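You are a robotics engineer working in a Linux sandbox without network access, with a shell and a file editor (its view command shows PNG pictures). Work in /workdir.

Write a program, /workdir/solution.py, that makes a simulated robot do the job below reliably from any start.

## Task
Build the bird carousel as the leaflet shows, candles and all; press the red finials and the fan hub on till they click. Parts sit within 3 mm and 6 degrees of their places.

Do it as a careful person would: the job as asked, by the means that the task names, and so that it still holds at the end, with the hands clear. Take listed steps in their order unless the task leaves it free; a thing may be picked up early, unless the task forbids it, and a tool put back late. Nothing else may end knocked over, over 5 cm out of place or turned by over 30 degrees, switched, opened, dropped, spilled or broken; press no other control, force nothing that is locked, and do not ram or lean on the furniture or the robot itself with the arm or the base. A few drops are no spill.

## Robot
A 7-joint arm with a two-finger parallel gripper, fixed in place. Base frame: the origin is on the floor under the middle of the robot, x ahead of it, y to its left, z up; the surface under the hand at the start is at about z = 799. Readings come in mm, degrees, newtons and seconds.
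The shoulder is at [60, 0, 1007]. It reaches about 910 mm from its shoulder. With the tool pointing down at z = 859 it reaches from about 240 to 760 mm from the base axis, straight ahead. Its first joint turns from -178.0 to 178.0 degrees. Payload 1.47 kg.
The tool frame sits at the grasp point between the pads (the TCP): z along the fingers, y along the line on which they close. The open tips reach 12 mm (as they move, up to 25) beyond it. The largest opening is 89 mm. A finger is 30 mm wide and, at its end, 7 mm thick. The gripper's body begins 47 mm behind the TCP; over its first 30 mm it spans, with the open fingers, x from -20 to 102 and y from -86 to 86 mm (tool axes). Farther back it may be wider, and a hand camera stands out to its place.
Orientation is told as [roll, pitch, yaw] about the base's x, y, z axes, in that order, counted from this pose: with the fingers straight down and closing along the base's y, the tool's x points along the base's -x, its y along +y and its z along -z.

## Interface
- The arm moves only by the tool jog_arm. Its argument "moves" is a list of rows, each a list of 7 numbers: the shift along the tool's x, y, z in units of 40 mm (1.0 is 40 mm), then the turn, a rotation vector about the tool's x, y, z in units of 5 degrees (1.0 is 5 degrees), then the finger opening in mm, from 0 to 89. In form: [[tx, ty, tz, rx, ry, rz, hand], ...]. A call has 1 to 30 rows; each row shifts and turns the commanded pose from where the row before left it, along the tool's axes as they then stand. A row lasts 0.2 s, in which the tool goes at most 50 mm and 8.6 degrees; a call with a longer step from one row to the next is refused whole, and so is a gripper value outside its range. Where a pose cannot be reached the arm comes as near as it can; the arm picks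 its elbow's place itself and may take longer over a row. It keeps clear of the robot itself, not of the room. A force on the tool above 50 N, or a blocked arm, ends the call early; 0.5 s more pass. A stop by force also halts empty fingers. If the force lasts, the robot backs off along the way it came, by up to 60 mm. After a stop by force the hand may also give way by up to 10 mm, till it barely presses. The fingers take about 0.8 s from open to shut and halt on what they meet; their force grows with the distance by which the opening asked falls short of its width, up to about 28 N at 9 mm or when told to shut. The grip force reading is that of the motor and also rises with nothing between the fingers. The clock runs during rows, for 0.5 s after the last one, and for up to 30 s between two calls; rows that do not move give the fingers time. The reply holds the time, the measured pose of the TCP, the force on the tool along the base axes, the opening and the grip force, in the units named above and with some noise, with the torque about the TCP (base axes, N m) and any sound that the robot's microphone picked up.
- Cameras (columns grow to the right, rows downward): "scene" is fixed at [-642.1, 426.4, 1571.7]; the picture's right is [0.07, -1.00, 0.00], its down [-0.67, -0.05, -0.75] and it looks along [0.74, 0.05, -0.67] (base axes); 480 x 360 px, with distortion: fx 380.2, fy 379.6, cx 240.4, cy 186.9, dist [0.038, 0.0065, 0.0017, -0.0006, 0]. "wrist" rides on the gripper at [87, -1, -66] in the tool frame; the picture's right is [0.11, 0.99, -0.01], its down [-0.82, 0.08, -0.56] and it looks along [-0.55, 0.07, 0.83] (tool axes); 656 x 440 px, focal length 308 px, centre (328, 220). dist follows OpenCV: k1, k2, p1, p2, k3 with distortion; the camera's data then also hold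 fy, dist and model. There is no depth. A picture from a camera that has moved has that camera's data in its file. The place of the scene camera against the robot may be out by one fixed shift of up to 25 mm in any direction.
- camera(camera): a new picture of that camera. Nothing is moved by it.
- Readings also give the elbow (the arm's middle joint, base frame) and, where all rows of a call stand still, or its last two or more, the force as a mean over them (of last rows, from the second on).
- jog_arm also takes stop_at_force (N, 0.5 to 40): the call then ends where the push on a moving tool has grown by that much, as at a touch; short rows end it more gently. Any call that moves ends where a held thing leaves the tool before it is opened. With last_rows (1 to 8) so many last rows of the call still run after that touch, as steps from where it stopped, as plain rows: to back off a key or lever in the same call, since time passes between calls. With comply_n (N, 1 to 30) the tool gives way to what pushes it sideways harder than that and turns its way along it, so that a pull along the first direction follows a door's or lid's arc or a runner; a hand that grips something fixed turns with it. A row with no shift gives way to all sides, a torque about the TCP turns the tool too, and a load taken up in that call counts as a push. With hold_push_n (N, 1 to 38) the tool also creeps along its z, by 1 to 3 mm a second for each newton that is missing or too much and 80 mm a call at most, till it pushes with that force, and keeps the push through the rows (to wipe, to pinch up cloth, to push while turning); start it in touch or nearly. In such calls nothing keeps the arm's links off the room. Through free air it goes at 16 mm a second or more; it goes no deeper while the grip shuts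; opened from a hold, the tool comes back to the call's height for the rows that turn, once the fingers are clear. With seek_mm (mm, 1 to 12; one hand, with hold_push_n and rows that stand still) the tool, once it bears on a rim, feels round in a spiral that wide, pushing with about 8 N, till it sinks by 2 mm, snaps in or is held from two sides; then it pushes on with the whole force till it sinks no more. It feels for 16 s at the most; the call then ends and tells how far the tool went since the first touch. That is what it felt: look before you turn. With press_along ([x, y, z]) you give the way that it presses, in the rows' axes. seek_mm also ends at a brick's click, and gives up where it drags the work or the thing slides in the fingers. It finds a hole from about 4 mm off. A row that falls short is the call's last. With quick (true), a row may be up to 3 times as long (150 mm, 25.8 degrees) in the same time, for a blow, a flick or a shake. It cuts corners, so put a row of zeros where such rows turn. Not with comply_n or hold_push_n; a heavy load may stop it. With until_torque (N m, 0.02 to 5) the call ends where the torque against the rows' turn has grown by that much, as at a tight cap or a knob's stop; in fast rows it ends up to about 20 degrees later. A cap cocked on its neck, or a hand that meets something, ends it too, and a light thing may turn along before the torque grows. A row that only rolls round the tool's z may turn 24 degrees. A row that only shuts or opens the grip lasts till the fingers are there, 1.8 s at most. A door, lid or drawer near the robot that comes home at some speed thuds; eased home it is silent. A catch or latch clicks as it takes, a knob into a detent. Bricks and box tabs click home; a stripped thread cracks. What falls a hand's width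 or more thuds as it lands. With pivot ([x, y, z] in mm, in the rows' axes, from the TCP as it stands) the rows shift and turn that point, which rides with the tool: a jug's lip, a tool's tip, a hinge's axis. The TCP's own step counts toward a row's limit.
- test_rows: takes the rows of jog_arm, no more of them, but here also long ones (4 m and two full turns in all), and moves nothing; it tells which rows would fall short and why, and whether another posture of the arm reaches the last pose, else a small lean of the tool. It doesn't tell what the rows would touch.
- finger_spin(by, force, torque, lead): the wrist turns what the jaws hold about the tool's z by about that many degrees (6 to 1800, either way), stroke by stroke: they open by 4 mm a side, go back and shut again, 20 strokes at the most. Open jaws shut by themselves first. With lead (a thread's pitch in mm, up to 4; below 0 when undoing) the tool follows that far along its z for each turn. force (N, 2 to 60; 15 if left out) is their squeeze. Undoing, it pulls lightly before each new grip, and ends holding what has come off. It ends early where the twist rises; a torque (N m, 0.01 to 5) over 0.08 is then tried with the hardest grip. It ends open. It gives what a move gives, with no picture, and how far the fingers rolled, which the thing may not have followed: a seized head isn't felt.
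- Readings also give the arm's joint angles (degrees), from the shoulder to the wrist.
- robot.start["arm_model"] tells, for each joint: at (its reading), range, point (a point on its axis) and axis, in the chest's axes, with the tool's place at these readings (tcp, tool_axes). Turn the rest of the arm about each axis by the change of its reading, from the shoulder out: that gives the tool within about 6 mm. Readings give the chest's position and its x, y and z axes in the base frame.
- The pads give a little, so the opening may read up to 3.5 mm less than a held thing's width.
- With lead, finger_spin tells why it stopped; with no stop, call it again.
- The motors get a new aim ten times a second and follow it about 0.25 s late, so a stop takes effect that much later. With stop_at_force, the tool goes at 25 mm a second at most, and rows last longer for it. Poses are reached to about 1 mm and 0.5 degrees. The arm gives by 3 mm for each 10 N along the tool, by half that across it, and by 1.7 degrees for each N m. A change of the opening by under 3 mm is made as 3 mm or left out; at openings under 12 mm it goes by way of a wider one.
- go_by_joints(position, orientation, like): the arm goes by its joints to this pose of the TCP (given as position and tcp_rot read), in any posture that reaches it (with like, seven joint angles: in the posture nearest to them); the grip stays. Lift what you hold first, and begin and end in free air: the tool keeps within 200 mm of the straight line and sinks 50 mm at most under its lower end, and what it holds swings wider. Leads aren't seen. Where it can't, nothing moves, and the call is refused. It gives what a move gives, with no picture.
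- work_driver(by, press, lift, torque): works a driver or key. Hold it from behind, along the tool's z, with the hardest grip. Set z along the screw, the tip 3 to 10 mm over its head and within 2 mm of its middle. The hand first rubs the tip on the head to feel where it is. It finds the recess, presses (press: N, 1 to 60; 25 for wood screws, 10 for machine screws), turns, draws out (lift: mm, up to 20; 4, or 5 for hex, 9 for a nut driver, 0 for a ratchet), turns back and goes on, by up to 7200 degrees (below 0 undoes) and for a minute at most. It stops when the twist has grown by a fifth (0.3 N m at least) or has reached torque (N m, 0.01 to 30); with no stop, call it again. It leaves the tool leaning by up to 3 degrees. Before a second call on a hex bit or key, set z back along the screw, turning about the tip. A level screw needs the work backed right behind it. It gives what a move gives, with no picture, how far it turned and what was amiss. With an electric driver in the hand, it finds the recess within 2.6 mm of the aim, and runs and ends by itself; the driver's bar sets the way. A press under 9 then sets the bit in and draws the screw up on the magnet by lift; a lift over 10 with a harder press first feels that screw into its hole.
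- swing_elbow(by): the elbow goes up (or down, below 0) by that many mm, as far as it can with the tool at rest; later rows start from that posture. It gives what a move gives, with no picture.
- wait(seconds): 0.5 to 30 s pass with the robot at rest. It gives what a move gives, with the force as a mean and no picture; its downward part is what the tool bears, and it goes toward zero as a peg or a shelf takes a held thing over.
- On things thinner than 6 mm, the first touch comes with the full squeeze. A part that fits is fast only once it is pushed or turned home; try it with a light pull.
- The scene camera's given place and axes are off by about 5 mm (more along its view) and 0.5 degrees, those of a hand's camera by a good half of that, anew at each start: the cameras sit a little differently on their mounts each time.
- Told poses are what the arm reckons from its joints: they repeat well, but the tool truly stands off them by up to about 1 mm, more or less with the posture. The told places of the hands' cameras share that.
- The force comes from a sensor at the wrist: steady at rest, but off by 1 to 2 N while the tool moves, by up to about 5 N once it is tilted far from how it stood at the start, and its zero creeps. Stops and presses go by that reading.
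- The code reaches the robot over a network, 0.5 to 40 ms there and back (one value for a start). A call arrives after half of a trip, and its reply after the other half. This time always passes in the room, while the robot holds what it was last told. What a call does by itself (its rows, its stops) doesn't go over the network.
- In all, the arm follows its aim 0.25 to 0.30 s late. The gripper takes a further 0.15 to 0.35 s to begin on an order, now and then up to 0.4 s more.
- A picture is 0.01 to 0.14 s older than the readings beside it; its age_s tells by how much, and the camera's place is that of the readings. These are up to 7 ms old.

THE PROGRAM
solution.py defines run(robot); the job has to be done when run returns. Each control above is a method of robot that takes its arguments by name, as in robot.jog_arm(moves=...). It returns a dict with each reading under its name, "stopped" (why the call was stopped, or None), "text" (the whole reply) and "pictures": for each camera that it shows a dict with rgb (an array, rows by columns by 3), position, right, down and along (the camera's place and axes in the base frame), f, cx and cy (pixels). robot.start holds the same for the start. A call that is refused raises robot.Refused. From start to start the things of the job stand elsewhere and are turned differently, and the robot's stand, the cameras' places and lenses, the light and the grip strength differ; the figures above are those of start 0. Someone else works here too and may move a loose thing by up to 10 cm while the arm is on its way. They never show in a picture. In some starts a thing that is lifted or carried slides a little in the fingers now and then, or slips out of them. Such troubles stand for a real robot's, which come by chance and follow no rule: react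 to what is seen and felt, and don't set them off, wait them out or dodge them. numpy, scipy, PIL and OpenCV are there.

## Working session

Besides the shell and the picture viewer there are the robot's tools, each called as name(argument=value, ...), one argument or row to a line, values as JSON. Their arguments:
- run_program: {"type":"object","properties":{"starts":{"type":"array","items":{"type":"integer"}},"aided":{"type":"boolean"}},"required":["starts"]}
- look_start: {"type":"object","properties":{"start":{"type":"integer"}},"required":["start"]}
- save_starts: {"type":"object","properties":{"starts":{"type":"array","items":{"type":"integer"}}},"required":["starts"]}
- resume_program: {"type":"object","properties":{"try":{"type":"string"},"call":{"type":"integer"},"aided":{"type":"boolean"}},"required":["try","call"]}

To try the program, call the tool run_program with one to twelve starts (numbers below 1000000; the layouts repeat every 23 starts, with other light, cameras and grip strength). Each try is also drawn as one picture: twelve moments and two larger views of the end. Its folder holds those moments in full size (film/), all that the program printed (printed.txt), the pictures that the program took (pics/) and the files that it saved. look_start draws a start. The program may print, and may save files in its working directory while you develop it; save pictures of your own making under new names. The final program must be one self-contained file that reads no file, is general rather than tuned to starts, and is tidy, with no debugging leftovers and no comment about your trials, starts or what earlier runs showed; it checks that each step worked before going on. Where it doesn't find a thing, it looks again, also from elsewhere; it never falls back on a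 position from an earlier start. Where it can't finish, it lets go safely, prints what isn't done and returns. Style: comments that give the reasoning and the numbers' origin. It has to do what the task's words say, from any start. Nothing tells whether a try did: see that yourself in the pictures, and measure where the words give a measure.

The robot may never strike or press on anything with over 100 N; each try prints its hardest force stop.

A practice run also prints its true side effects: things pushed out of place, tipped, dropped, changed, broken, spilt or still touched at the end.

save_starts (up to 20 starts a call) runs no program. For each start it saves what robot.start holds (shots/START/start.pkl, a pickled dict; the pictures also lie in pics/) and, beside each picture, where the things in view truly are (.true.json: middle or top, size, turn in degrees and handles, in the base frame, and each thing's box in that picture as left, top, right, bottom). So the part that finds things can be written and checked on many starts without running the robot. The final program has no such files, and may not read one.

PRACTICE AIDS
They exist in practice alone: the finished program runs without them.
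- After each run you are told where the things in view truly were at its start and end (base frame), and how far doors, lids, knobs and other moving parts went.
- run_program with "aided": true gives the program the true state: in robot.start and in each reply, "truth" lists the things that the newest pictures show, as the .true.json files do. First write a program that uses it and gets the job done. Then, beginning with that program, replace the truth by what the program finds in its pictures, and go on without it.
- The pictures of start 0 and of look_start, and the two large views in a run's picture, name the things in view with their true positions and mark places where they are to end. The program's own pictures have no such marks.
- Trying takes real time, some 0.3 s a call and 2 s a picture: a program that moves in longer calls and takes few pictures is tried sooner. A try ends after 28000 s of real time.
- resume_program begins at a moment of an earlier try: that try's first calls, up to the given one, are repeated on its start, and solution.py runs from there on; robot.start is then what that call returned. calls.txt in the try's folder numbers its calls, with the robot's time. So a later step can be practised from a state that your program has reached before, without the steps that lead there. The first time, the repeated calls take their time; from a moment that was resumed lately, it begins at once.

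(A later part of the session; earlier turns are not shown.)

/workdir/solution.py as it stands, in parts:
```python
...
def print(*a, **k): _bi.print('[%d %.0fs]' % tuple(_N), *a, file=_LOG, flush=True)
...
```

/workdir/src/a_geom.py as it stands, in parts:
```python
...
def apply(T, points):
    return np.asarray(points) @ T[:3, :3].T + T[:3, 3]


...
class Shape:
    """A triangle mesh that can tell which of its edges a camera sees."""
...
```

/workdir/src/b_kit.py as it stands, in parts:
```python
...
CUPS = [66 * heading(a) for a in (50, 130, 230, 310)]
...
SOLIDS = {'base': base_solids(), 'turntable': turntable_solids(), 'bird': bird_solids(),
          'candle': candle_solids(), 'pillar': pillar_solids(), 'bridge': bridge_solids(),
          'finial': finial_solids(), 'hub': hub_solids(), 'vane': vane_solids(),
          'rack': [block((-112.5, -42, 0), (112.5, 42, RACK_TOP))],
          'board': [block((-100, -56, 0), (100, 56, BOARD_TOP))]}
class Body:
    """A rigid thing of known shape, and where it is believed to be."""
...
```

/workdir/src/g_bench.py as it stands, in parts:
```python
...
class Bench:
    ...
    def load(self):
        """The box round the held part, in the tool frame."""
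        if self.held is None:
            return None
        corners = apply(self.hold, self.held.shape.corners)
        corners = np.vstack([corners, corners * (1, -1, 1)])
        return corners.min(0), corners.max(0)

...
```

```bash
cd /workdir && cat src/h_job.py dev/hooks.py dev/x_run.py dev/build.sh dev/ims.py
```

```text
# ---------------------------------------------------------------------------------------------
# The job
# ---------------------------------------------------------------------------------------------

# For each kind: what it goes on, its places there, and how far it slides from the first touch to home.
SEATS = {
    'turntable': ('base', [shift(PLATE_TOP * Z)], SOCKET_TOP - PLATE_TOP),
    'bird': ('turntable', [shift(at + DISC_TOP * Z) @ turn(Z, bearing(at) + 90) for at in PINS], PIN_TOP - DISC_TOP),
    'candle': ('base', [shift(at + PLATE_TOP * Z) for at in CUPS], SOCKET_TOP - PLATE_TOP),
    'pillar': ('base', [shift(at + (SOCKET_TOP - PILLAR_FOOT) * Z) for at in SOCKETS], PILLAR_FOOT),
    'bridge': ('base', [shift((SOCKET_TOP - PILLAR_FOOT + PILLAR_SHOULDER) * Z)], 43.3),
    'finial': ('pillar', [shift((PILLAR_SHOULDER + BRIDGE_TOP) * Z)], PILLAR_TOP - PILLAR_SHOULDER - BRIDGE_TOP),
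    'hub': ('turntable', [shift(COLLAR_TOP * Z)], SPINDLE_TOP - COLLAR_TOP),
    'vane': ('hub', [turn(Z, 60 * k) @ shift((HUB_HOLE, 0, HUB_TOP)) for k in range(6)], VANE_PEG)}


class Job(Bench):
    def free_seats(self, kind):
        """(parent, pose on it) of the places that no part of this kind has taken yet."""
        on, places, _ = SEATS[kind]
        taken = [body.pose[:3, 3] for body in self.built if body.kind == kind]
        return [(parent, place) for parent in self.built if parent.kind == on for place in places
                if all(norm((parent.pose @ place)[:3, 3] - point) > 8 for point in taken)]

    def takes(self, part, grasp):
        turns = [turn(Z, yaw) for yaw in SAME_TO_HOLD.get(part.kind, ROUND)]
        return [(0, T @ grasp.pose, part.pose @ T @ grasp.pose) for T in turns]

    def gives(self, kind, tool_on_part, exact):
        options = []
        for (parent, place), yaw in itertools.product(self.free_seats(kind), SAME_TO_HOLD.get(kind, ROUND)):
            seat = place @ turn(Z, yaw)
            unlike = exact and yaw % {'turntable': 180, 'hub': 60}.get(kind, 1) > 0
            short = 4 * (kind == 'finial')
            options.append((5 * unlike, (parent, seat), shift(short * Z) @ parent.pose @ seat @ tool_on_part))
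        return options

    def rises(self, kind):
        return 45, SEATS[kind][2] * self.scale + 35

    def plan(self, part):
        grasps = grasps_for(part.shape, PINCHES[part.kind], self.scale)
        return self.planner(part).pair(grasps, lambda grasp: self.takes(part, grasp),
                                       lambda grasp: self.gives(part.kind, grasp.pose, False), self.rises(part.kind))

    def come_to(self, tool, joints):
        """Go to a pose by way of one beside it; the two pictures together tell depth."""
        room, options = self.planner().room, []
        for offset in ((0, 70, -25), (0, -70, -25), (0, 80, -70), (0, -80, -70), (-60, 0, -50), (0, 0, -50)):
            beside = tool @ shift(offset)
            solved, reached = self.kinematics.solve([beside], joints)
            spare = min(room.spare(between(tool, beside, t), self.arm.opening, self.load()) for t in (0.3, 0.6, 1))
            if reached[0] and spare > 0.8 and np.abs(solved[0] - joints).max() < 50:
                options.append((self.kinematics.strain(solved[0]) + len(options) / 4 - beside[2, 3] / 200, beside, solved[0]))
        if not options:
            self.travel(tool, joints)
            return [self.look()]
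        self.travel(*min(options, key=lambda option: option[0])[1:])
        first = self.look()
        self.arm.move(tool, rest=1)
        return [first, self.look()]

    def refit(self, body, views):
        lean = {'vane': 5, 'turntable': 3, 'pillar': 1, 'candle': 1}.get(body.kind, 0.2)
        rise = 3 if body.kind == 'vane' else 0.3
        T, match = fit(body, views, self.besides(body), (4, 4, rise, lean, lean, 8), reaches=(8, 5, 3, 2, 1.3, 1, 1))
        if match > RECOGNISED:
            body.pose = T
        return match > RECOGNISED

    def find_pins(self, turntable, views):
        """Turn the turntable's pose so that its pins lie on the two opposite spots that differ most from the disc."""
        circle = apply(turntable.pose, [(29 * heading(a + 90) + (DISC_TOP + 4) * Z) * self.scale for a in range(360)])
        odd = np.zeros(360)
        for view in views:
            colours = sample(view.lab, view.project(circle)[None])[0]
            clear = view.shows(circle)
            for body in self.besides(turntable) + [Body('spindle', Shape([lathe([(10, 0), (10, 90), (6, 155)])], self.scale), turntable.pose)]:
                clear &= ~body.hides(view.eye, circle)
            odd += np.minimum(norm(colours - ndimage.median_filter(colours, (45, 1), mode='wrap')), 20) * clear
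        turntable.pose = turntable.pose @ turn(Z, np.argmax(ndimage.gaussian_filter(odd[:180] + odd[180:], 3, mode='wrap')))

    def refit_carousel(self, views, parent):
        before = self.base.pose
        self.refit(self.base, views)
        for body in self.built[1:]:
            body.pose = self.base.pose @ inv(before) @ body.pose
        if parent is not self.base:
            self.refit(parent, views)

    def refit_held(self, view):
        part = self.held.moved(view.tool @ self.hold)
        pads = view.tool @ shift(15 * Z)
        front, view.in_front = view.in_front, view.in_front[:1]
        T, match = fit(part, [view], [], (0.4, 0.3, 0.2, 0.3, 1, 1), pads, (8, 5, 3, 2, 1.3, 1, 1))
        view.in_front = front
        self.hold = inv(view.tool) @ T

    def take(self, part):
        arm = self.arm
        grasp, visit, _ = self.plan(part)
        arm.opening = visit.opening
        views = self.come_to(visit.stops[1], visit.joints[1])
        if not self.refit(part, views):
            raise Trouble('not there')
        if part.kind == 'turntable':
            self.find_pins(part, views)
            grasp, visit, _ = self.plan(part)
            self.travel(visit.stops[1], visit.joints[1])
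            self.refit(part, [self.look()] + views)
        tool = part.pose @ visit.choice
        if arm.jog(tool, step=5, stop_at_force=6):
            raise Trouble('touched')
        arm.grip(grasp.width - 10)
        self.held, self.hold = part, inv(arm.tool) @ part.pose
        print('took', part.kind, 'gap', arm.gap, 'width %.1f' % grasp.width, 'off', (inv(tool) @ arm.tool)[:3, 3])
        arm.move(shift(20 * Z) @ arm.tool, shift(45 * Z) @ arm.tool, step=8, rest=1)
        self.refit_held(self.look())

    def lower(self, goal, entry):
        """Slide the held part down to the pose `goal`, which it begins to enter `entry` mm higher."""
        arm = self.arm
        tool = goal @ inv(self.hold)
        pattern = [0 * X] + [0.7 * heading(a) for a in range(0, 360, 60)] + [1.3 * heading(a) for a in range(0, 360, 30)]
        for offset in pattern:
            aim = shift(offset) @ tool
            if offset is pattern[0]:
                arm.move(shift((entry + 7) * Z) @ aim)
                arm.move(shift((entry + 3) * Z) @ aim, step=2)
            else:
                arm.move(shift(Z * (aim[2, 3] + entry + 5 - arm.tool[2, 3])) @ arm.tool, shift((entry + 2) * Z) @ aim, step=3)
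            e0 = (arm.tool - aim)[:3, 3]
            stopped = arm.jog(shift(-2 * Z) @ aim, step=1.2, stop_at_force=3)
            left = arm.tool[2, 3] - tool[2, 3]
            print('lower', offset[:2], 'before', e0, 'after', (arm.tool - aim)[:3, 3], 'entry %.1f' % entry, bool(stopped), arm.force)
            if left < entry - 2.5:
                return left
        raise Trouble('no hole')

    def give(self, part):
        arm = self.arm
        width = arm.gap + 2
        visit = self.planner().visit(self.gives(part.kind, inv(self.hold), True), width + np.array([4, 8]), self.rises(part.kind)[1])
        parent, seat = visit.choice
        views = self.come_to(visit.stops[2], visit.joints[2])
        self.refit_held(views[-1])
        self.refit_carousel(views, parent)
        entry = SEATS[part.kind][2] * self.scale
        if part.kind == 'bridge':
            for body in self.all_of('turntable') + self.all_of('pillar'):
                self.refit(body, views)
            tops = [apply(body.pose, PILLAR_TOP * self.scale * Z) for body in self.all_of('pillar')]
            tip = apply(self.all_of('turntable')[0].pose, (SPINDLE_TOP - 6) * self.scale * Z)
            goal = parent.pose @ seat
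            print('bridge', tip - goal[:3, 3], np.mean(tops, 0) - goal[:3, 3], wrap(bearing(tops[0] - tops[1]) - bearing(goal[:3, 0]), 180), norm(tops[0] - tops[1]) / self.scale)
            self.lower(shift((tip - goal[:3, 3]) * (1, 1, 0) + 26 * self.scale * Z) @ goal, entry - 26 * self.scale)
            entry = 20 * self.scale
        left = self.lower(parent.pose @ seat, entry)
        if left > 1.2 or part.kind in ('hub', 'finial'):
            for force in (10, 25, 38):
                z, clicks = arm.tool[2, 3], arm.clicks
                stopped = arm.jog(shift(-(left + force / 2.2) * Z) @ arm.tool, step=1.5, stop_at_force=force)
                left += arm.tool[2, 3] - z
                print('push', force, bool(stopped), 'left %.1f' % left, arm.force)
                if arm.clicks > clicks or (left < 1.2 and part.kind not in ('hub', 'finial')):
                    break
        self.refit_held(self.look())
        part.pose = parent.pose @ seat
        arm.grip(visit.opening)
        self.held = None
        self.built.append(part)
        arm.move(arm.tool @ shift(-BACK_OFF * Z), step=15, rest=1)
        self.refit(part, [self.look()])

    def build(self):
        self.survey()
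        for kind in PARTS:
            for part in self.all_of(kind):
                self.take(part)
                self.give(part)


# ======================= DEV HOOKS =======================
import pickle as _pk, time as _time, traceback as _tb, builtins as _bi
np.set_printoptions(suppress=True, precision=2, linewidth=200)
cv2.setNumThreads(1)
_LOG = open('log.txt', 'w'); _T0 = _time.time(); _N = [0, 0.0]
def print(*a, **k): _bi.print('[%d %.0fs]' % tuple(_N), *a, file=_LOG, flush=True)
def _p(T): return '%s z%s yaw %.1f' % (T[:3, 3], T[:3, 2].round(3), bearing(T[:3, 0]))
class _Robot:
    def __init__(s, r): s.r = r; s.start = r.start; s.Refused = r.Refused; s.calls = []; s.truth = None
    def __getattr__(s, name):
        def f(**k):
            _N[0] += 1
            try: d = getattr(s.r, name)(**k)
            except s.r.Refused as e: print('REFUSED', name, e); raise
            _N[1] = d.get('time', _N[1]); s.truth = d.get('truth', s.truth)
            s.calls.append((_N[0], name, k, {x: y for x, y in d.items() if x != 'pictures'}))
            extra = [l for l in d.get('text', '').split('\n') if l and l.split(':')[0] not in ('time', 'position', 'tcp_rot', 'ft_force', 'mean force', 'torque', 'finger_gap', 'finger_force', 'joint angles', 'elbow', 'chest position', 'chest axes', "joints allow a turn about the tool's z of") and 'changed by as much' not in l]
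            if extra and name != 'camera': print('   TEXT', name, ' | '.join(extra)[:300])
            return d
        return f
def _state(b): return dict(scale=b.scale, err=b.mount_error, table=b.table, edge=b.edge, clutter=b.clutter, mount=b.arm.mount, bodies=[(x.kind, x.pose, x in b.built) for x in b.bodies])
_cal = calibrate
def calibrate(*a):
    r = _cal(*a); print('calibrate', len(a[2]), _p(r[0]), 'scale %.4f' % r[1], r[2][:3, 3], np.degrees(rotvec(r[2])), 'match %.2f' % r[3]); return r
def _bgr(lab): return np.clip(cv2.cvtColor(lab.astype(np.float32), cv2.COLOR_Lab2BGR) * 255, 0, 255).astype(np.uint8)
def _overlay(view, body, others, text, size=300):
    uv = view.project(apply(body.pose, view.contour(body, others)[0])); U = uv
    if len(uv) < 2: uv = np.array([[0, 0], [656, 440.]])
    c = (uv.min(0) + uv.max(0)) / 2; h = np.ptp(uv, axis=0).max() / 2 + 25; k = size / 2 / h
    M = -np.array([[k, 0, size / 2 - k * c[0]], [0, k, size / 2 - k * c[1]]]); M[:, 2] += size
    im = cv2.warpAffine(_bgr(view.lab), M, (size, size), flags=cv2.INTER_CUBIC)
    for p in U @ M[:, :2].T + M[:, 2]: cv2.circle(im, tuple(int(round(a * 16)) for a in p), 8, (0, 255, 0), -1, cv2.LINE_AA, 4)
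    cv2.putText(im, text, (3, 14), 0, 0.45, (0, 0, 0), 3); cv2.putText(im, text, (3, 14), 0, 0.45, (255, 255, 255), 1)
    return im
import sys as _sys
_fit = fit; _IMS = []
def fit(body, views, others, *a, **k):
    T, m = _fit(body, views, others, *a, **k)
    who = _sys._getframe(1).f_code.co_name
    if who != 'search':
        D = T @ inv(body.pose); d = apply(D, body.middle) - body.middle; r = np.degrees(rotvec(D))
        if 'held' in who: d = d @ views[0].tool[:3, :3]; r = r @ views[0].tool[:3, :3]
        print('  ', who, body.kind, 'm %.2f' % m, 'd', d, 'r', r, '->', _p(T))
        for v in views[-2:]: _IMS.append((_N[0], body.kind, cv2.imencode('.jpg', _overlay(v, body.moved(T), others, '%d %s %s %.2f' % (_N[0], who, body.kind, m)))[1]))
    return T, m
_pair = Planner.pair
def _pair2(s, *a):
    t = _time.process_time(); r = _pair(s, *a)
    if r: print('PLAN %.1fs' % (_time.process_time() - t), 'grasp', _p(r[0].pose), 'costs %.1f %.1f %.1f' % (r[0].cost, r[1].cost, r[2].cost), 'lean %.0f %.0f' % (angle(r[1].tool[:3, 2], -Z), angle(r[2].tool[:3, 2], -Z)), 'open %.0f' % (r[1].opening - r[0].width), r[1].joints[0].round(), r[2].joints[0].round())
    else: print('PLAN none %.1fs' % (_time.process_time() - t))
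    return r
Planner.pair = _pair2
def run(robot):
    r=_Robot(robot); b=Job(r)
    try: b.build()
    except Exception: print(_tb.format_exc())
    print('real',_time.time()-_T0,'cpu',_time.process_time())
    _pk.dump(_state(b),open('state.pkl','wb')); _pk.dump(r.calls,open('calls.pkl','wb')); _pk.dump(_IMS,open('ims.pkl','wb'))
#!/bin/bash
# usage: build.sh [extra dev files...]   (none = final)
cd /workdir; cat src/*.py "$@" > solution.py; python3 -m py_compile solution.py; wc -l solution.py
exec(open('/workdir/dev/common.py').read())
# ims.py rundir from to [kind] [cols]
L=pickle.load(open(sys.argv[1]+'/ims.pkl','rb')); a,b=int(sys.argv[2]),int(sys.argv[3]); k=sys.argv[4] if len(sys.argv)>4 else ''
I=[cv2.imdecode(j,1) for n,kind,j in L if a<=n<=b and (not k or kind in k)]
grid(I,min(len(I),6),'/workdir/tmp/m.png')
```

```bash
cd /workdir && ls runs && sed -n 1,200p runs/012_start0/log.txt | cut -c1-260 | tail -75; ls runs/012_start0; sed -n 135,150p runs/012_start0/calls.txt | cut -c1-200
```

```text
003_start9
004_start0
005_start0
006_start0
006_start1
006_start2
006_start3
007_start0
007_start2
008_start0
009_start10
009_start11
009_start12
009_start13
009_start14
009_start15
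009_start4
009_start5
009_start6
009_start7
009_start8
009_start9
010_start16
010_start17
010_start18
010_start19
010_start20
010_start21
010_start22
011_start1
011_start16
011_start20
011_start7
012_start0
012_start22
[27 25s] calibrate 6 [255.76 276.53 797.61] z[0. 0. 1.] yaw 162.3 scale 0.9304 [ 0.11 -3.48  0.07] [0.08 0.09 0.12] match 0.54
[52 57s] calibrate 10 [256.43 276.82 799.21] z[0. 0. 1.] yaw 162.3 scale 0.9321 [ 0.82 -3.72 -2.5 ] [0.15 0.05 0.16] match 0.58
[52 57s] PLAN 0.8s grasp [  0.    0.  155.4] z[ 0.  0. -1.] yaw 180.0 costs 0.0 0.1 0.0 lean 0 0 open 18 [  24.   40.    0.   62.    0.   78. -153.] [ 55. -26.   0. 141.   0.  65.  72.]
[57 82s]    refit turntable m 0.71 d [-0.09  0.09 -0.22] r [-0.01 -0.02 -0.7 ] -> [661.75 262.56 798.51] z[-0. -0.  1.] yaw -3.9
[57 82s] PLAN 0.8s grasp [  0.    0.  155.4] z[ 0.  0. -1.] yaw 180.0 costs 0.0 0.0 0.0 lean 0 0 open 18 [ 24.  40.   0.  62.   0.  78. 136.] [ 55. -26.   0. 141.   0.  65.  72.]
[60 91s]    refit turntable m 0.78 d [ 0.05 -0.04 -0.23] r [0.04 0.02 0.16] -> [661.78 262.57 798.28] z[-0. -0.  1.] yaw 67.3
[62 96s] took turntable gap 5.6 width 5.5 off [ 0.37  0.49 -0.62]
[64 98s]    refit_held turntable m 0.76 d [ 0.04  0.46 -0.02] r [0.12 0.17 0.05] -> [661.9  262.67 843.32] z[-0.  0.  1.] yaw 67.2
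[70 105s]    refit_held turntable m 0.69 d [0.52 0.55 0.14] r [-0.32  0.22 -0.65] -> [256.26 276.64 863.83] z[0. 0. 1.] yaw 163.2
[70 105s]    refit base m 0.81 d [-0.11 -0.04  0.03] r [-0.04  0.08  0.  ] -> [256.3  276.77 799.24] z[0. 0. 1.] yaw 162.3
[73 111s] lower [0. 0.] before [-0.01  0.21 15.12] after [ 0.19  0.21 -0.58] entry 12.1 False [ 0.5 -0.1 -0.4]
[74 111s]    refit_held turntable m 0.70 d [0.24 0.65 0.04] r [-0.51  0.14 -0.57] -> [256.56 276.88 816.87] z[0. 0. 1.] yaw 162.7
[77 114s]    refit turntable m 0.71 d [ 0.19  0.17 -0.14] r [ 0.13 -0.03  6.27] -> [256.55 277.09 817.09] z[ 0. -0.  1.] yaw 168.6
[77 114s] PLAN 0.9s grasp [17.34  0.   35.85] z[-0.5   0.   -0.87] yaw 0.0 costs 1.0 0.4 3.5 lean 30 30 open 18 [ 14.  44.   0.  75. -17.  87. -30.] [ 35.  -5.   0. 139.  23.  69.  34.]
[82 120s]    refit bird m 0.60 d [ 0.61  0.26 -0.05] r [ 0.06 -0.05  0.03] -> [594.37  49.09 799.43] z[0. 0. 1.] yaw 48.3
[84 125s] took bird gap 15.6 width 15.7 off [ 0.83 -0.01 -0.24]
[86 127s]    refit_held bird m 0.59 d [0.24 0.19 0.12] r [-0.03  0.62 -0.2 ] -> [594.42  50.08 844.48] z[-0.   -0.01  1.  ] yaw 48.5
[92 134s]    refit_held bird m 0.55 d [-0.07  0.05 -0.  ] r [ 0.04  0.14 -0.24] -> [250.01 249.93 884.  ] z[ 0.   -0.01  1.  ] yaw -11.2
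[92 134s]    refit base m 0.83 d [ 0.2  -0.12  0.01] r [0.01 0.   0.  ] -> [256.49 276.64 799.24] z[0. 0. 1.] yaw 162.3
[92 134s]    refit turntable m 0.80 d [-0.31  0.   -0.36] r [-0.15 -0.16  0.14] -> [256.64 276.78 816.74] z[-0.  0.  1.] yaw 168.7
[95 138s] lower [0. 0.] before [ 0.34 -0.54 10.91] after [ 0.54 -0.44  6.81] entry 7.5 True [ 0.4 -0.1 -0.2]
[97 141s] lower [0.7 0. ] before [-0.46  0.46  9.71] after [-0.36  0.56 -2.29] entry 7.5 False [ 0.5 -0.3  0.1]
[98 141s]    refit_held bird m 0.57 d [0.03 0.08 0.04] r [-0.1  -0.02 -0.11] -> [251.35 249.09 838.62] z[-0. -0.  1.] yaw -11.3
[101 145s]    refit bird m 0.68 d [ 2.66  1.05 -0.09] r [ 0.01 -0.06 -0.13] -> [253.59 249.43 840.68] z[-0.  0.  1.] yaw -11.4
[101 145s] PLAN 0.6s grasp [19.59  0.   39.75] z[-0.5   0.   -0.87] yaw 0.0 costs 2.9 0.4 1.9 lean 30 30 open 18 [-12.  29.   0.  99.  10.  81.  15.] [ 74. -14.   0. 151. -41.  49. -66.]
[108 152s]    refit bird m 0.71 d [0.4  0.1  0.04] r [-0.01 -0.09 -0.16] -> [496.35 -47.07 799.15] z[-0.  0.  1.] yaw -31.4
[110 158s] took bird gap 14.0 width 15.7 off [ 0.1   1.52 -0.85]
[112 160s]    refit_held bird m 0.39 d [0.31 1.01 0.1 ] r [-0.18  0.31 -0.44] -> [496.48 -47.22 844.09] z[-0.  0.  1.] yaw -31.0
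[119 168s]    refit_held bird m 0.55 d [-0.01  0.51 -0.02] r [ 0.09 -0.06 -0.53] -> [262.08 305.21 883.01] z[-0.01  0.01  1.  ] yaw 168.7
[119 168s]    refit base m 0.86 d [-0.22  0.02 -0.32] r [ 0.08  0.   -0.02] -> [256.28 276.69 798.92] z[ 0. -0.  1.] yaw 162.3
[119 168s]    refit turntable m 0.85 d [ 0.09 -0.5  -0.05] r [ 0.12  0.25 -0.31] -> [256.2  276.45 816.38] z[ 0. -0.  1.] yaw 168.4
[122 172s] lower [0. 0.] before [ 0.43  0.12 11.15] after [-0.17 -0.08  6.35] entry 7.5 True [ 0.2 -0.1 -0.3]
[124 177s] lower [0.7 0. ] before [-0.37  0.32 10.35] after [ 0.23 -0.08 -1.75] entry 7.5 False [0.2 0.  0. ]
[125 177s]    refit_held bird m 0.64 d [ 0.03  0.13 -0.01] r [ 0.21  0.02 -0.52] -> [262.76 304.25 838.41] z[0.01 0.   1.  ] yaw 168.4
[128 180s]    refit bird m 0.69 d [-1.58 -0.34 -0.12] r [ 0.02  0.03 -1.67] -> [260.52 304.45 840.31] z[ 0. -0.  1.] yaw 166.7
[128 180s] PLAN 3.3s grasp [-3.39  0.   51.81] z[ 0.26  0.   -0.97] yaw 180.0 costs 0.0 0.3 0.1 lean 16 15 open 18 [ 15.  -2.   0. 144.  17.  25. 139.] [ 70.  -4.   0. 138. -16.  54. -52.]
[134 193s]    refit candle m 0.54 d [ 0.44 -0.06 -0.25] r [-0.21 -0.56  2.78] -> [492.13 124.75 803.28] z[-0.01 -0.01  1.  ] yaw -1.5
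[136 198s] took candle gap 12.0 width 11.9 off [-0.5   0.11  0.08]
[138 201s]    refit_held candle m 0.74 d [0.5  0.17 0.07] r [ 0.08  0.62 -0.22] -> [491.1  124.45 847.79] z[-0.01  0.    1.  ] yaw -1.2
[144 210s]    refit_held candle m 0.78 d [0.04 0.04 0.09] r [ 0.01 -0.28 -0.05] -> [231.08 337.41 864.63] z[-0.  0.  1.] yaw -92.7
[144 210s]    refit base m 0.83 d [0.14 0.08 0.  ] r [ 0.04 -0.05  0.01] -> [256.43 276.78 798.92] z[ 0. -0.  1.] yaw 162.3
[147 214s] lower [0. 0.] before [ 0.47  0.26 14.42] after [ 0.57  0.56 11.02] entry 12.1 True [ 0.2 -0.1  0. ]
[149 217s] lower [0.7 0. ] before [-0.03 -0.84 14.42] after [-0.03 -0.44 11.12] entry 12.1 True [ 0.2 -0.2  0.1]
[151 220s] lower [0.35 0.61] before [ 0.42 -0.14 14.52] after [ 0.32  0.36 11.02] entry 12.1 True [0.2 0.1 0.3]
[153 223s] lower [-0.35  0.61] before [-0.48 -0.14 13.92] after [-0.48  0.06 11.22] entry 12.1 True [0.4 0.  0.1]
[155 226s] lower [-0.7  0. ] before [-0.13 -0.84 14.42] after [-0.03 -0.44 11.02] entry 12.1 True [0.2 0.  0. ]
[157 229s] lower [-0.35 -0.61] before [ 0.52  0.07 14.42] after [ 0.52  0.47 10.92] entry 12.1 True [ 0.2 -0.1  0.2]
[159 233s] lower [ 0.35 -0.61] before [-0.28 -0.03 14.22] after [-0.38 -0.13 10.82] entry 12.1 True [0.4 0.2 0.1]
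[161 236s] lower [1.3 0. ] before [-0.53  0.16 14.42] after [-0.43  0.36 11.02] entry 12.1 True [ 0.3 -0.1  0.1]
[163 239s] lower [1.13 0.65] before [ 0.14 -0.69 14.12] after [ 0.34  0.21 11.22] entry 12.1 True [ 0.1  0.  -0.1]
[165 242s] lower [0.65 1.13] before [-0.28 -0.66 13.42] after [ 0.12 -0.26 11.02] entry 12.1 True [ 0.3 -0.1  0.3]
[167 245s] lower [0.  1.3] before [-0.43 -0.74 14.42] after [-0.13 -0.24 11.02] entry 12.1 True [0.2 0.2 0. ]
[169 248s] lower [-0.65  1.13] before [ 0.02  0.34 14.52] after [ 0.12  0.74 10.92] entry 12.1 True [-0.1  0.   0.1]
[171 252s] lower [-1.13  0.65] before [-0.41 -0.59 14.52] after [-0.21 -0.19 10.82] entry 12.1 True [ 0.1 -0.1  0. ]
[173 255s] lower [-1.3  0. ] before [ 0.47  0.46 14.32] after [ 0.17 -0.24 10.92] entry 12.1 True [ 0.1 -0.1  0.4]
[175 258s] lower [-1.13 -0.65] before [ 0.29  0.31 14.22] after [-0.21  0.71 11.12] entry 12.1 True [ 0.  -0.1  0.2]
[177 261s] lower [-0.65 -1.13] before [-0.28 -0.21 14.32] after [ 0.22 -0.51 10.92] entry 12.1 True [0.  0.  0.1]
[179 264s] lower [-0.  -1.3] before [-0.23  0.06 14.52] after [-0.03  0.46 10.92] entry 12.1 True [0. 0. 0.]
[181 267s] lower [ 0.65 -1.13] before [ 0.52 -0.61 14.22] after [ 0.32 -0.41 11.12] entry 12.1 True [0.2 0.  0.1]
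[183 270s] lower [ 1.13 -0.65] before [-0.66 -0.09 14.22] after [-0.66  0.61 10.92] entry 12.1 True [ 0.  -0.1  0. ]
[183 270s] Traceback (most recent call last):
  File "solution.py", line 1478, in run
    try: b.build()
         ~~~~~~~^^
  File "solution.py", line 1421, in build
    self.give(part)
    ~~~~~~~~~^^^^^^
  File "solution.py", line 1399, in give
    left = self.lower(parent.pose @ seat, entry)
  File "solution.py", line 1379, in lower
    raise Trouble('no hole')
<run_path>.Trouble: no hole

[183 270s] real 263.7983248233795 cpu 38.636190528
calls.pkl
calls.txt
film
film.png
ims.pkl
log.txt
pics
printed.txt
solution.py
state.pkl
135 196.9 s jog_arm
136 198.4 s jog_arm
137 200.6 s jog_arm
138 200.6 s camera
139 202.5 s jog_arm
140 207.3 s go_by_joints
141 208.7 s jog_arm
142 208.7 s camera
143 210.1 s jog_arm
144 210.1 s camera
145 211.1 s jog_arm
146 212.3 s jog_arm
147 214.0 s jog_arm
148 215.6 s jog_arm
149 217.1 s jog_arm
150 218.5 s jog_arm
```

```bash
cd /workdir && cat dev/common.py; python3 dev/ims.py runs/012_start0 125 150
```

```text
import os
os.environ.setdefault('OMP_NUM_THREADS','1'); os.environ.setdefault('OPENBLAS_NUM_THREADS','1')
import sys,json,pickle,glob,time
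for _f in sorted(glob.glob('/workdir/src/*.py')): exec(compile(open(_f).read(),_f,'exec'))
np.set_printoptions(suppress=True,precision=2,linewidth=160)
R0=np.diag([-1.,1,-1])
def toolpose(r): return pose(Rotation.from_euler('xyz',r['tcp_rot'],degrees=True).as_matrix()@R0,r['position'])
def grid(ims,cols,out):
    H=max(i.shape[0] for i in ims);W=max(i.shape[1] for i in ims)
    ims=[np.dstack([i]*3) if i.ndim==2 else i for i in ims]
    ims=[np.pad(np.clip(i,0,255).astype(np.uint8),((0,H-i.shape[0]),(0,W-i.shape[1]),(0,0))) for i in ims]
    while len(ims)%cols: ims.append(ims[0]*0)
    cv2.imwrite(out,np.vstack([np.hstack(ims[i:i+cols]) for i in range(0,len(ims),cols)]))
def bgr(lab): return np.clip(cv2.cvtColor(lab.astype(np.float32),cv2.COLOR_Lab2BGR)*255,0,255).astype(np.uint8)
def label(im,t,at=(3,14)):
    cv2.putText(im,t,at,0,0.45,(0,0,0),3); cv2.putText(im,t,at,0,0.45,(255,255,255),1); return im
def overlay(view,bodies,others=(),size=400,text='',pad=12):
    U=[view.project(apply(b.pose,view.contour(b,[o for o in others if o is not b])[0])) for b in bodies]
    uv=np.vstack(U)
    if len(uv)<2: uv=np.array([[0,0],[656,440.]])
    c=(uv.min(0)+uv.max(0))/2; h=np.ptp(uv,axis=0).max()/2+pad; k=size/2/h
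    M=-np.array([[k,0,size/2-k*c[0]],[0,k,size/2-k*c[1]]]); M[:,2]+=size
    im=cv2.warpAffine(bgr(view.lab),M,(size,size),flags=cv2.INTER_CUBIC)
    for i,u in enumerate(U):
        for p in u@M[:,:2].T+M[:,2]: cv2.circle(im,tuple(int(round(a*16)) for a in p),14,[(0,255,0),(255,255,0),(255,0,255),(0,255,255)][i%4],-1,cv2.LINE_AA,4)
    return label(im,text)
def start_truth(s):
    th={}
    for c in ('scene','wrist'):
        for t in json.load(open(f'/workdir/shots/{s%23}/pics/000_{c}.true.json'))['things']: th[(t['name'],tuple(t['centre']))]=t
    return list(th.values())
KIND={'carousel turntable':'turntable','little blue bird':'bird','turned pillar':'pillar','bridge bar':'bridge','fan vane':'vane','little red candle':'candle','red finial':'finial','fan hub':'hub','carousel base':'base'}
def survey(s):
    log=pickle.load(open(sorted(glob.glob(f'/workdir/runs/0[01]?_start{s}/survey.pkl'))[-1],'rb'))
    views=[View(l['pic'],toolpose(l['read']),89) for l in log]
    th={}
    for l in log:
        tr=l['truth'] or []
        if isinstance(tr,dict): tr=tr.get('things',[])
        for t in tr: th[(t['name'],tuple(np.round(np.array(t.get('centre',t.get('top',[0,0,0])))/8)))]=t
    return views,list(th.values())
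```

```bash
cd /workdir && cat > dev/x_lib.py <<'EOF'
import numpy as np, cv2
from scipy.spatial.transform import Rotation
np.set_printoptions(suppress=True, precision=2, linewidth=200)
R0=np.diag([-1.,1,-1])
class A:
    def __init__(s,r,op): s.r=r; s.op=op; s.note(r.start,'start')
    def note(s,d,tag):
        s.R=Rotation.from_euler('xyz',d['tcp_rot'],degrees=True).as_matrix()@R0; s.p=np.array(d['position']); s.d=d
        extra=[l for l in d.get('text','').split('\n') if l and l.split(':')[0] not in ('time','position','tcp_rot','ft_force','torque','finger_gap','finger_force','joint angles','elbow','chest position','chest axes',"joints allow a turn about the tool's z of")]
        print(tag,d['time'],s.p,d['tcp_rot'],'F',d['ft_force'],'T',d['torque'],'gap',d['finger_gap'],'|'.join(extra)[:260])
    def go(s,v,n=1,rest=0,tag='',**k):
        t=s.R.T@np.array(v,float)/40/n
        rows=[[*t.tolist(),0,0,0,s.op]]*n+[[0]*6+[s.op]]*rest
        s.note(s.r.jog_arm(moves=rows,**k),tag or str((v,k)))
EOF
cat dev/x_lib.py > solution.py; cat >> solution.py <<'EOF'
def run(robot):
    a=A(robot,1.9)
    robot.camera(camera='wrist')
    a.go((0,0,-12),10,stop_at_force=3)
    robot.camera(camera='wrist')
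    for k in range(7):
        a.go((0,0,-1.5),1,rest=3)
    robot.camera(camera='wrist')
    for k in range(7):
        a.go((0,0,-1.5),1,rest=3)
        if a.d['ft_force'][2]>25: break
    robot.camera(camera='wrist')
EOF
```

```text
(no output)
```

resume_program(
  try="012_start0",
  call=146,
)

```text
start 0: the program ran to its end; ended at 228 s after 15 calls; force stops 0; side effects: carousel candle1 is still touched; picture: runs/013_start0/film.png
truly, at the start (base frame, mm): carousel turntable middle [662.0, 262.0, 869.0], turned 67.0 degrees; little blue bird middle [595.0, 49.0, 817.0], turned 48.0 degrees; little blue bird middle [497.0, -47.0, 817.0], turned -32.0 degrees; turned pillar middle [495.0, 187.0, 863.0], turned -178.0 degrees; turned pillar middle [525.0, 154.0, 863.0], turned -35.0 degrees; bridge bar middle [371.0, 41.0, 804.0], turned -43.0 degrees; fan vane middle [22.0, 454.0, 819.0], turned 138.0 degrees; fan vane middle [67.0, 504.0, 819.0], turned 138.0 degrees; fan vane middle [112.0, 554.0, 819.0], turned 138.0 degrees; fan vane middle [77.0, 362.0, 814.0], turned 0.0 degrees; fan vane middle [146.0, 434.0, 819.0], turned -42.0 degrees; fan vane middle [223.0, 432.0, 805.0], turned 61.0 degrees; little red candle middle [462.0, 158.0, 830.0], turned -119.0 degrees; little red candle middle [492.0, 124.0, 830.0], turned 21.0 degrees; little red candle middle [521.0, 91.0, 830.0], turned 58.0 degrees; little red candle middle [555.0, 120.0, 830.0], turned 87.0 degrees
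truly, at the end (base frame, mm): carousel turntable middle [257.0, 277.0, 887.0], turned 166.0 degrees; little blue bird middle [251.0, 251.0, 857.0], turned -14.0 degrees; little blue bird middle [263.0, 304.0, 857.0], turned 166.0 degrees; turned pillar middle [495.0, 187.0, 863.0], turned -178.0 degrees; turned pillar middle [525.0, 154.0, 863.0], turned -35.0 degrees; bridge bar middle [371.0, 41.0, 804.0], turned -43.0 degrees; fan vane middle [22.0, 454.0, 819.0], turned 138.0 degrees; fan vane middle [67.0, 504.0, 819.0], turned 138.0 degrees; fan vane middle [112.0, 554.0, 819.0], turned 138.0 degrees; fan vane middle [77.0, 362.0, 814.0], turned 0.0 degrees; fan vane middle [146.0, 434.0, 819.0], turned -42.0 degrees; fan vane middle [223.0, 432.0, 805.0], turned 61.0 degrees; little red candle middle [462.0, 158.0, 830.0], turned -119.0 degrees; little red candle middle [232.0, 341.0, 855.0], turned -68.0 degrees; little red candle middle [521.0, 91.0, 830.0], turned 58.0 degrees; little red candle middle [555.0, 120.0, 830.0], turned 87.0 degrees
start 212.3 [230.  339.8 883.6] [0.0, -15.2, -48.0] F [0.3, -0.2, -0.4] T [0.01, 0.02, 0.0] gap 12.0 
((0, 0, -12), {'stop_at_force': 3}) 213.9 [230.1 339.5 880.3] [0.0, -15.2, -48.1] F [0.0, 0.0, 0.0] T [-0.03, 0.02, -0.01] gap 12.0 stopped in row 6: the force on the tool changed by as much as was asked; the commanded pose now lies on the row's line, as far along as the tool got
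((0, 0, -1.5), {}) 215.3 [230.2 339.6 880.3] [0.0, -15.2, -48.1] F [0.2, -0.6, 2.3] T [-0.05, 0.01, -0.02] gap 12.0 mean force: [0.11, -0.64, 2.16]
((0, 0, -1.5), {}) 216.7 [230.2 339.9 880.3] [0.0, -15.3, -48.1] F [-0.5, -2.3, 6.5] T [-0.13, 0.01, -0.02] gap 12.0 mean force: [-0.52, -2.32, 6.62]
((0, 0, -1.5), {}) 218.1 [230.1 340.2 880.2] [0.0, -15.3, -48.1] F [-0.7, -3.0, 8.7] T [-0.19, 0.03, -0.03] gap 12.0 mean force: [-0.73, -3.16, 8.87]
((0, 0, -1.5), {}) 219.4 [230.2 340.3 880.2] [0.1, -15.3, -48.1] F [-1.3, -3.2, 12.4] T [-0.19, 0.04, -0.03] gap 12.0 mean force: [-1.34, -3.42, 12.55]
((0, 0, -1.5), {}) 220.8 [230.4 340.7 880.2] [0.1, -15.3, -48.2] F [-1.5, -3.7, 14.5] T [-0.22, 0.04, -0.04] gap 12.0 mean force: [-1.52, -3.92, 14.64]
((0, 0, -1.5), {}) 222.2 [230.6 341.1 880.3] [0.1, -15.4, -48.2] F [-2.0, -5.2, 18.9] T [-0.33, 0.05, -0.05] gap 12.0 mean force: [-2.1, -5.35, 18.82]
((0, 0, -1.5), {}) 223.5 [230.6 341.3 880.2] [0.2, -15.3, -48.2] F [-2.5, -5.1, 20.8] T [-0.31, 0.06, -0.05] gap 12.0 mean force: [-1.99, -5.59, 20.74]
((0, 0, -1.5), {}) 224.9 [230.7 341.6 880.2] [0.3, -15.3, -48.2] F [-2.7, -5.7, 22.5] T [-0.32, 0.06, -0.05] gap 12.0 mean force: [-2.69, -5.78, 22.66]
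((0, 0, -1.5), {}) 226.3 [230.4 342.6 879.2] [0.4, -15.2, -48.2] F [-1.5, -5.3, 24.5] T [-0.32, 0.11, -0.03] gap 12.0 mean force: [-1.63, -5.54, 24.55]
((0, 0, -1.5), {}) 227.6 [230.6 343.  879.1] [0.3, -15.1, -48.1] F [-2.7, -5.5, 25.9] T [-0.32, 0.18, -0.03] gap 12.0 mean force: [-2.86, -5.66, 26.17]
```

```bash
cd /workdir && ls runs/013_start0/pics; cat dev/mont.py; python3 - <<'EOF'
import cv2,glob,numpy as np
fs=sorted(glob.glob('runs/013_start0/pics/*wrist.png'))[-4:]
ims=[cv2.resize(cv2.imread(f)[120:380,200:460][::-1,::-1],None,fx=2.5,fy=2.5,interpolation=cv2.INTER_CUBIC) for f in fs]
cv2.imwrite('tmp/m.png',np.vstack([np.hstack(ims[:2]),np.hstack(ims[2:])]))
EOF
```

```text
172_wrist.json
172_wrist.png
174_wrist.json
174_wrist.png
183_wrist.json
183_wrist.png
187_wrist.json
187_wrist.png
import sys,cv2,numpy as np,argparse
ap=argparse.ArgumentParser(); ap.add_argument('files',nargs='+'); ap.add_argument('-c',type=int,default=2); ap.add_argument('-s',type=float,default=1); ap.add_argument('-o',default='tmp/m.png'); ap.add_argument('-r',action='store_true'); ap.add_argument('--crop',default=None)
a=ap.parse_args()
ims=[]
for f in a.files:
    im=cv2.imread(f)
    if a.crop:
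        x0,y0,x1,y1=map(int,a.crop.split(',')); im=im[y0:y1,x0:x1]
    if a.r: im=im[::-1,::-1]
    im=cv2.resize(np.ascontiguousarray(im),None,fx=a.s,fy=a.s,interpolation=cv2.INTER_CUBIC if a.s>1 else cv2.INTER_AREA)
    t=f.replace('runs/','').replace('/pics','').replace('.png','')
    cv2.putText(im,t,(3,12),0,0.4,(0,0,0),3); cv2.putText(im,t,(3,12),0,0.4,(255,255,255),1)
    ims.append(im)
H=max(i.shape[0] for i in ims);W=max(i.shape[1] for i in ims)
ims=[np.pad(i,((0,H-i.shape[0]),(0,W-i.shape[1]),(0,0))) for i in ims]
while len(ims)%a.c: ims.append(ims[0]*0)
cv2.imwrite(a.o,np.vstack([np.hstack(ims[i:i+a.c]) for i in range(0,len(ims),a.c)]))
```

View /workdir/tmp/m.png

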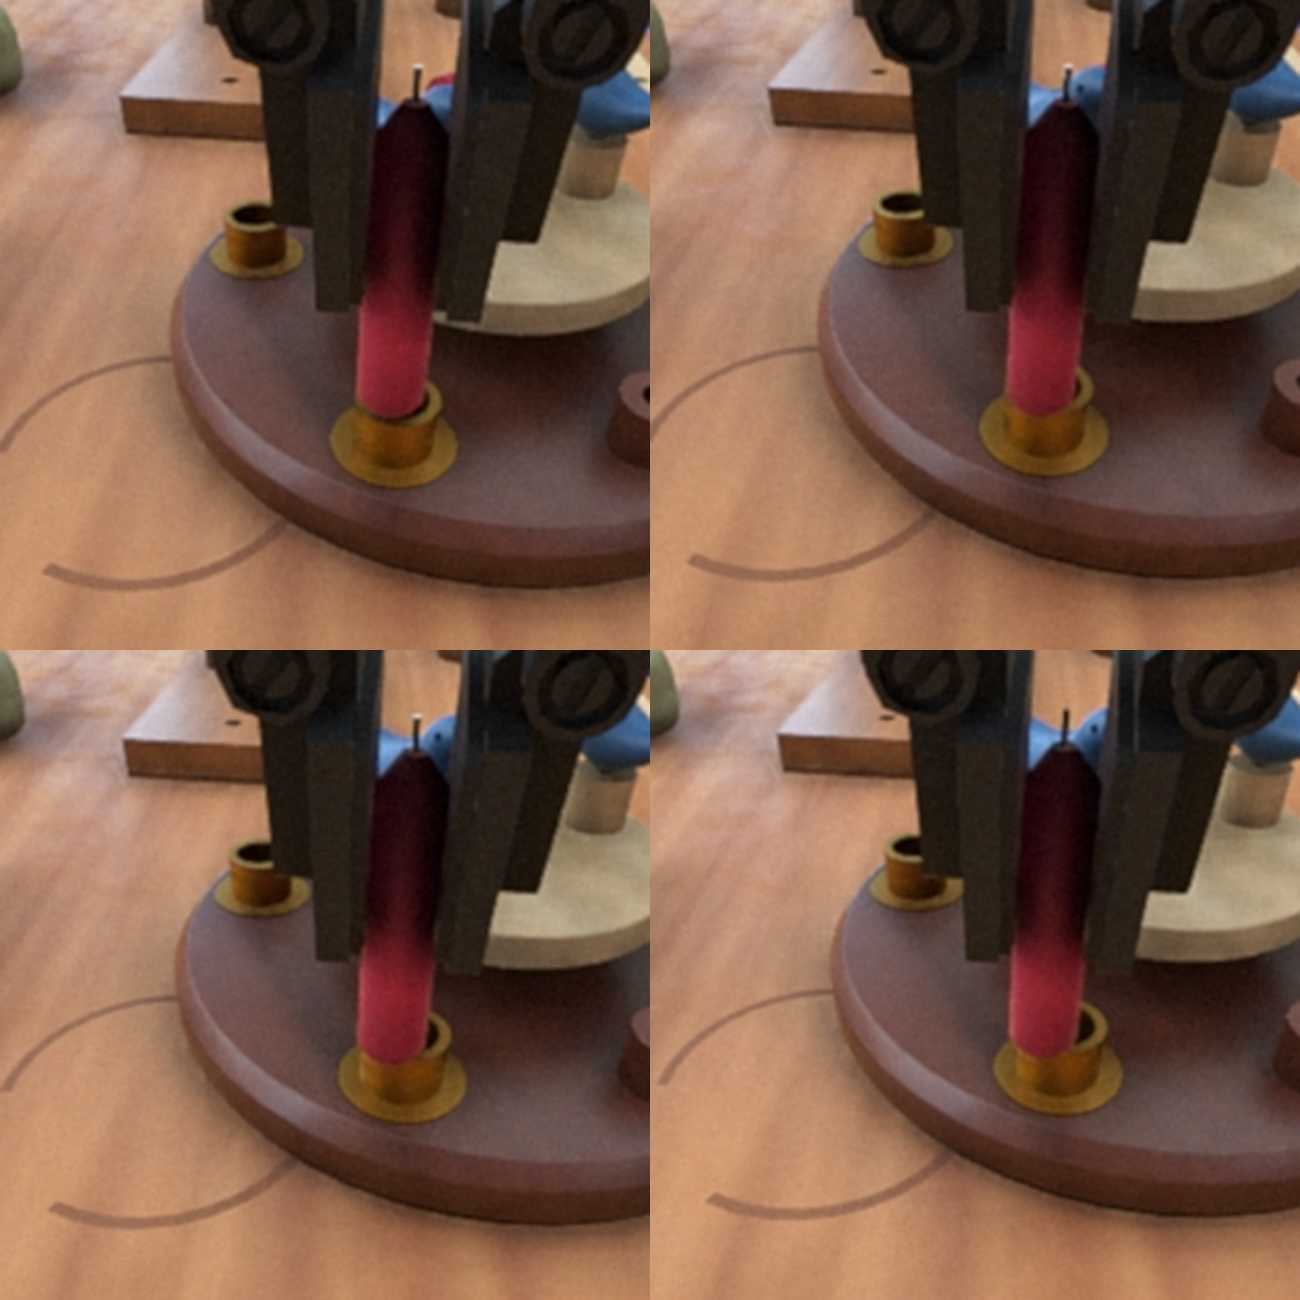

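```bash
cd /workdir && cat > tmp/t.py <<'EOF'
exec(open('/workdir/dev/common.py').read())
st=pickle.load(open('runs/012_start0/state.pkl','rb')); calls=pickle.load(open('runs/012_start0/calls.pkl','rb'))
def pic(f):
    d=json.load(open(f+'.json')); d['rgb']=cv2.imread(f+'.png')[...,::-1]; return d
print(json.load(open('runs/013_start0/pics/172_wrist.json')))
s=st['scale']; base=Body('base',Shape(SOLIDS['base'],s),st['bodies'][0][1])
print([apply(base.pose,c*s) for c in CUPS])
for n,name,k,d in calls:
    if n in(132,134,138,142,144) and 'truth' in d:
        tr=d['truth']; tr=tr['things'] if isinstance(tr,dict) else tr
        print(n,[t for t in tr if 'candle' in t['name'] and (abs(t['centre'][0]-492)<3 or t['centre'][1]>200)])
for n,name,k,d in calls:
    if 130<n<148 and 'position' in d: print(n,d['position'],d['tcp_rot'])
EOF
python3 tmp/t.py; python3 dev/ims.py runs/012_start0 134 150
```

```text
{'position': [163.1, 415.4, 925.3], 'right': [0.6676, 0.7443, -0.021], 'down': [0.4995, -0.4269, 0.7539], 'along': [0.5521, -0.5137, -0.6567], 'f': 308.5, 'cx': 328.0, 'cy': 220.0, 'age_s': 0.036}
[array([204.42, 243.93, 798.92]), array([279.75, 219.85, 798.82]), array([308.44, 309.63, 798.93]), array([233.11, 333.71, 799.03])]
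132 [{'name': 'little red candle', 'centre': [492.0, 124.0, 830.0], 'size': [12.0, 12.0, 54.0], 'yaw': 21.0, 'tilt': 0, 'foot_top_z': [803.0, 857.0]}]
134 [{'name': 'little red candle', 'centre': [492.0, 124.0, 830.0], 'size': [12.0, 12.0, 54.0], 'yaw': 21.0, 'tilt': 0, 'foot_top_z': [803.0, 857.0]}]
138 [{'name': 'little red candle', 'centre': [491.0, 124.0, 874.0], 'size': [12.0, 12.0, 54.0], 'yaw': 21.0, 'tilt': 1, 'foot_top_z': [847.0, 902.0]}]
142 [{'name': 'little red candle', 'centre': [279.0, 389.0, 914.0], 'size': [12.0, 12.0, 54.0], 'yaw': -71.0, 'tilt': 1, 'foot_top_z': [887.0, 941.0]}]
144 [{'name': 'little red candle', 'centre': [231.0, 338.0, 892.0], 'size': [12.0, 12.0, 54.0], 'yaw': -70.0, 'tilt': 0, 'foot_top_z': [865.0, 919.0]}]
131 [425.0, 159.1, 942.4] [0.7, -15.5, 41.0]
133 [476.2, 110.2, 918.6] [0.0, -15.5, 40.4]
135 [489.3, 122.5, 855.2] [-0.3, -15.7, 43.5]
136 [489.3, 122.5, 855.1] [-0.3, -15.7, 43.5]
137 [488.8, 122.8, 899.7] [-0.3, -15.7, 43.5]
139 [488.6, 122.2, 1019.8] [-0.3, -15.7, 43.5]
140 [277.1, 391.7, 1019.7] [0.0, -15.5, -47.8]
141 [277.5, 390.8, 939.1] [0.0, -15.2, -48.5]
143 [229.2, 339.3, 916.8] [0.3, -15.5, -48.2]
145 [229.1, 339.8, 889.1] [0.0, -15.2, -48.0]
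146 [230.1, 339.8, 883.6] [0.0, -15.2, -48.0]
147 [230.2, 340.1, 880.2] [0.0, -15.2, -48.1]
```

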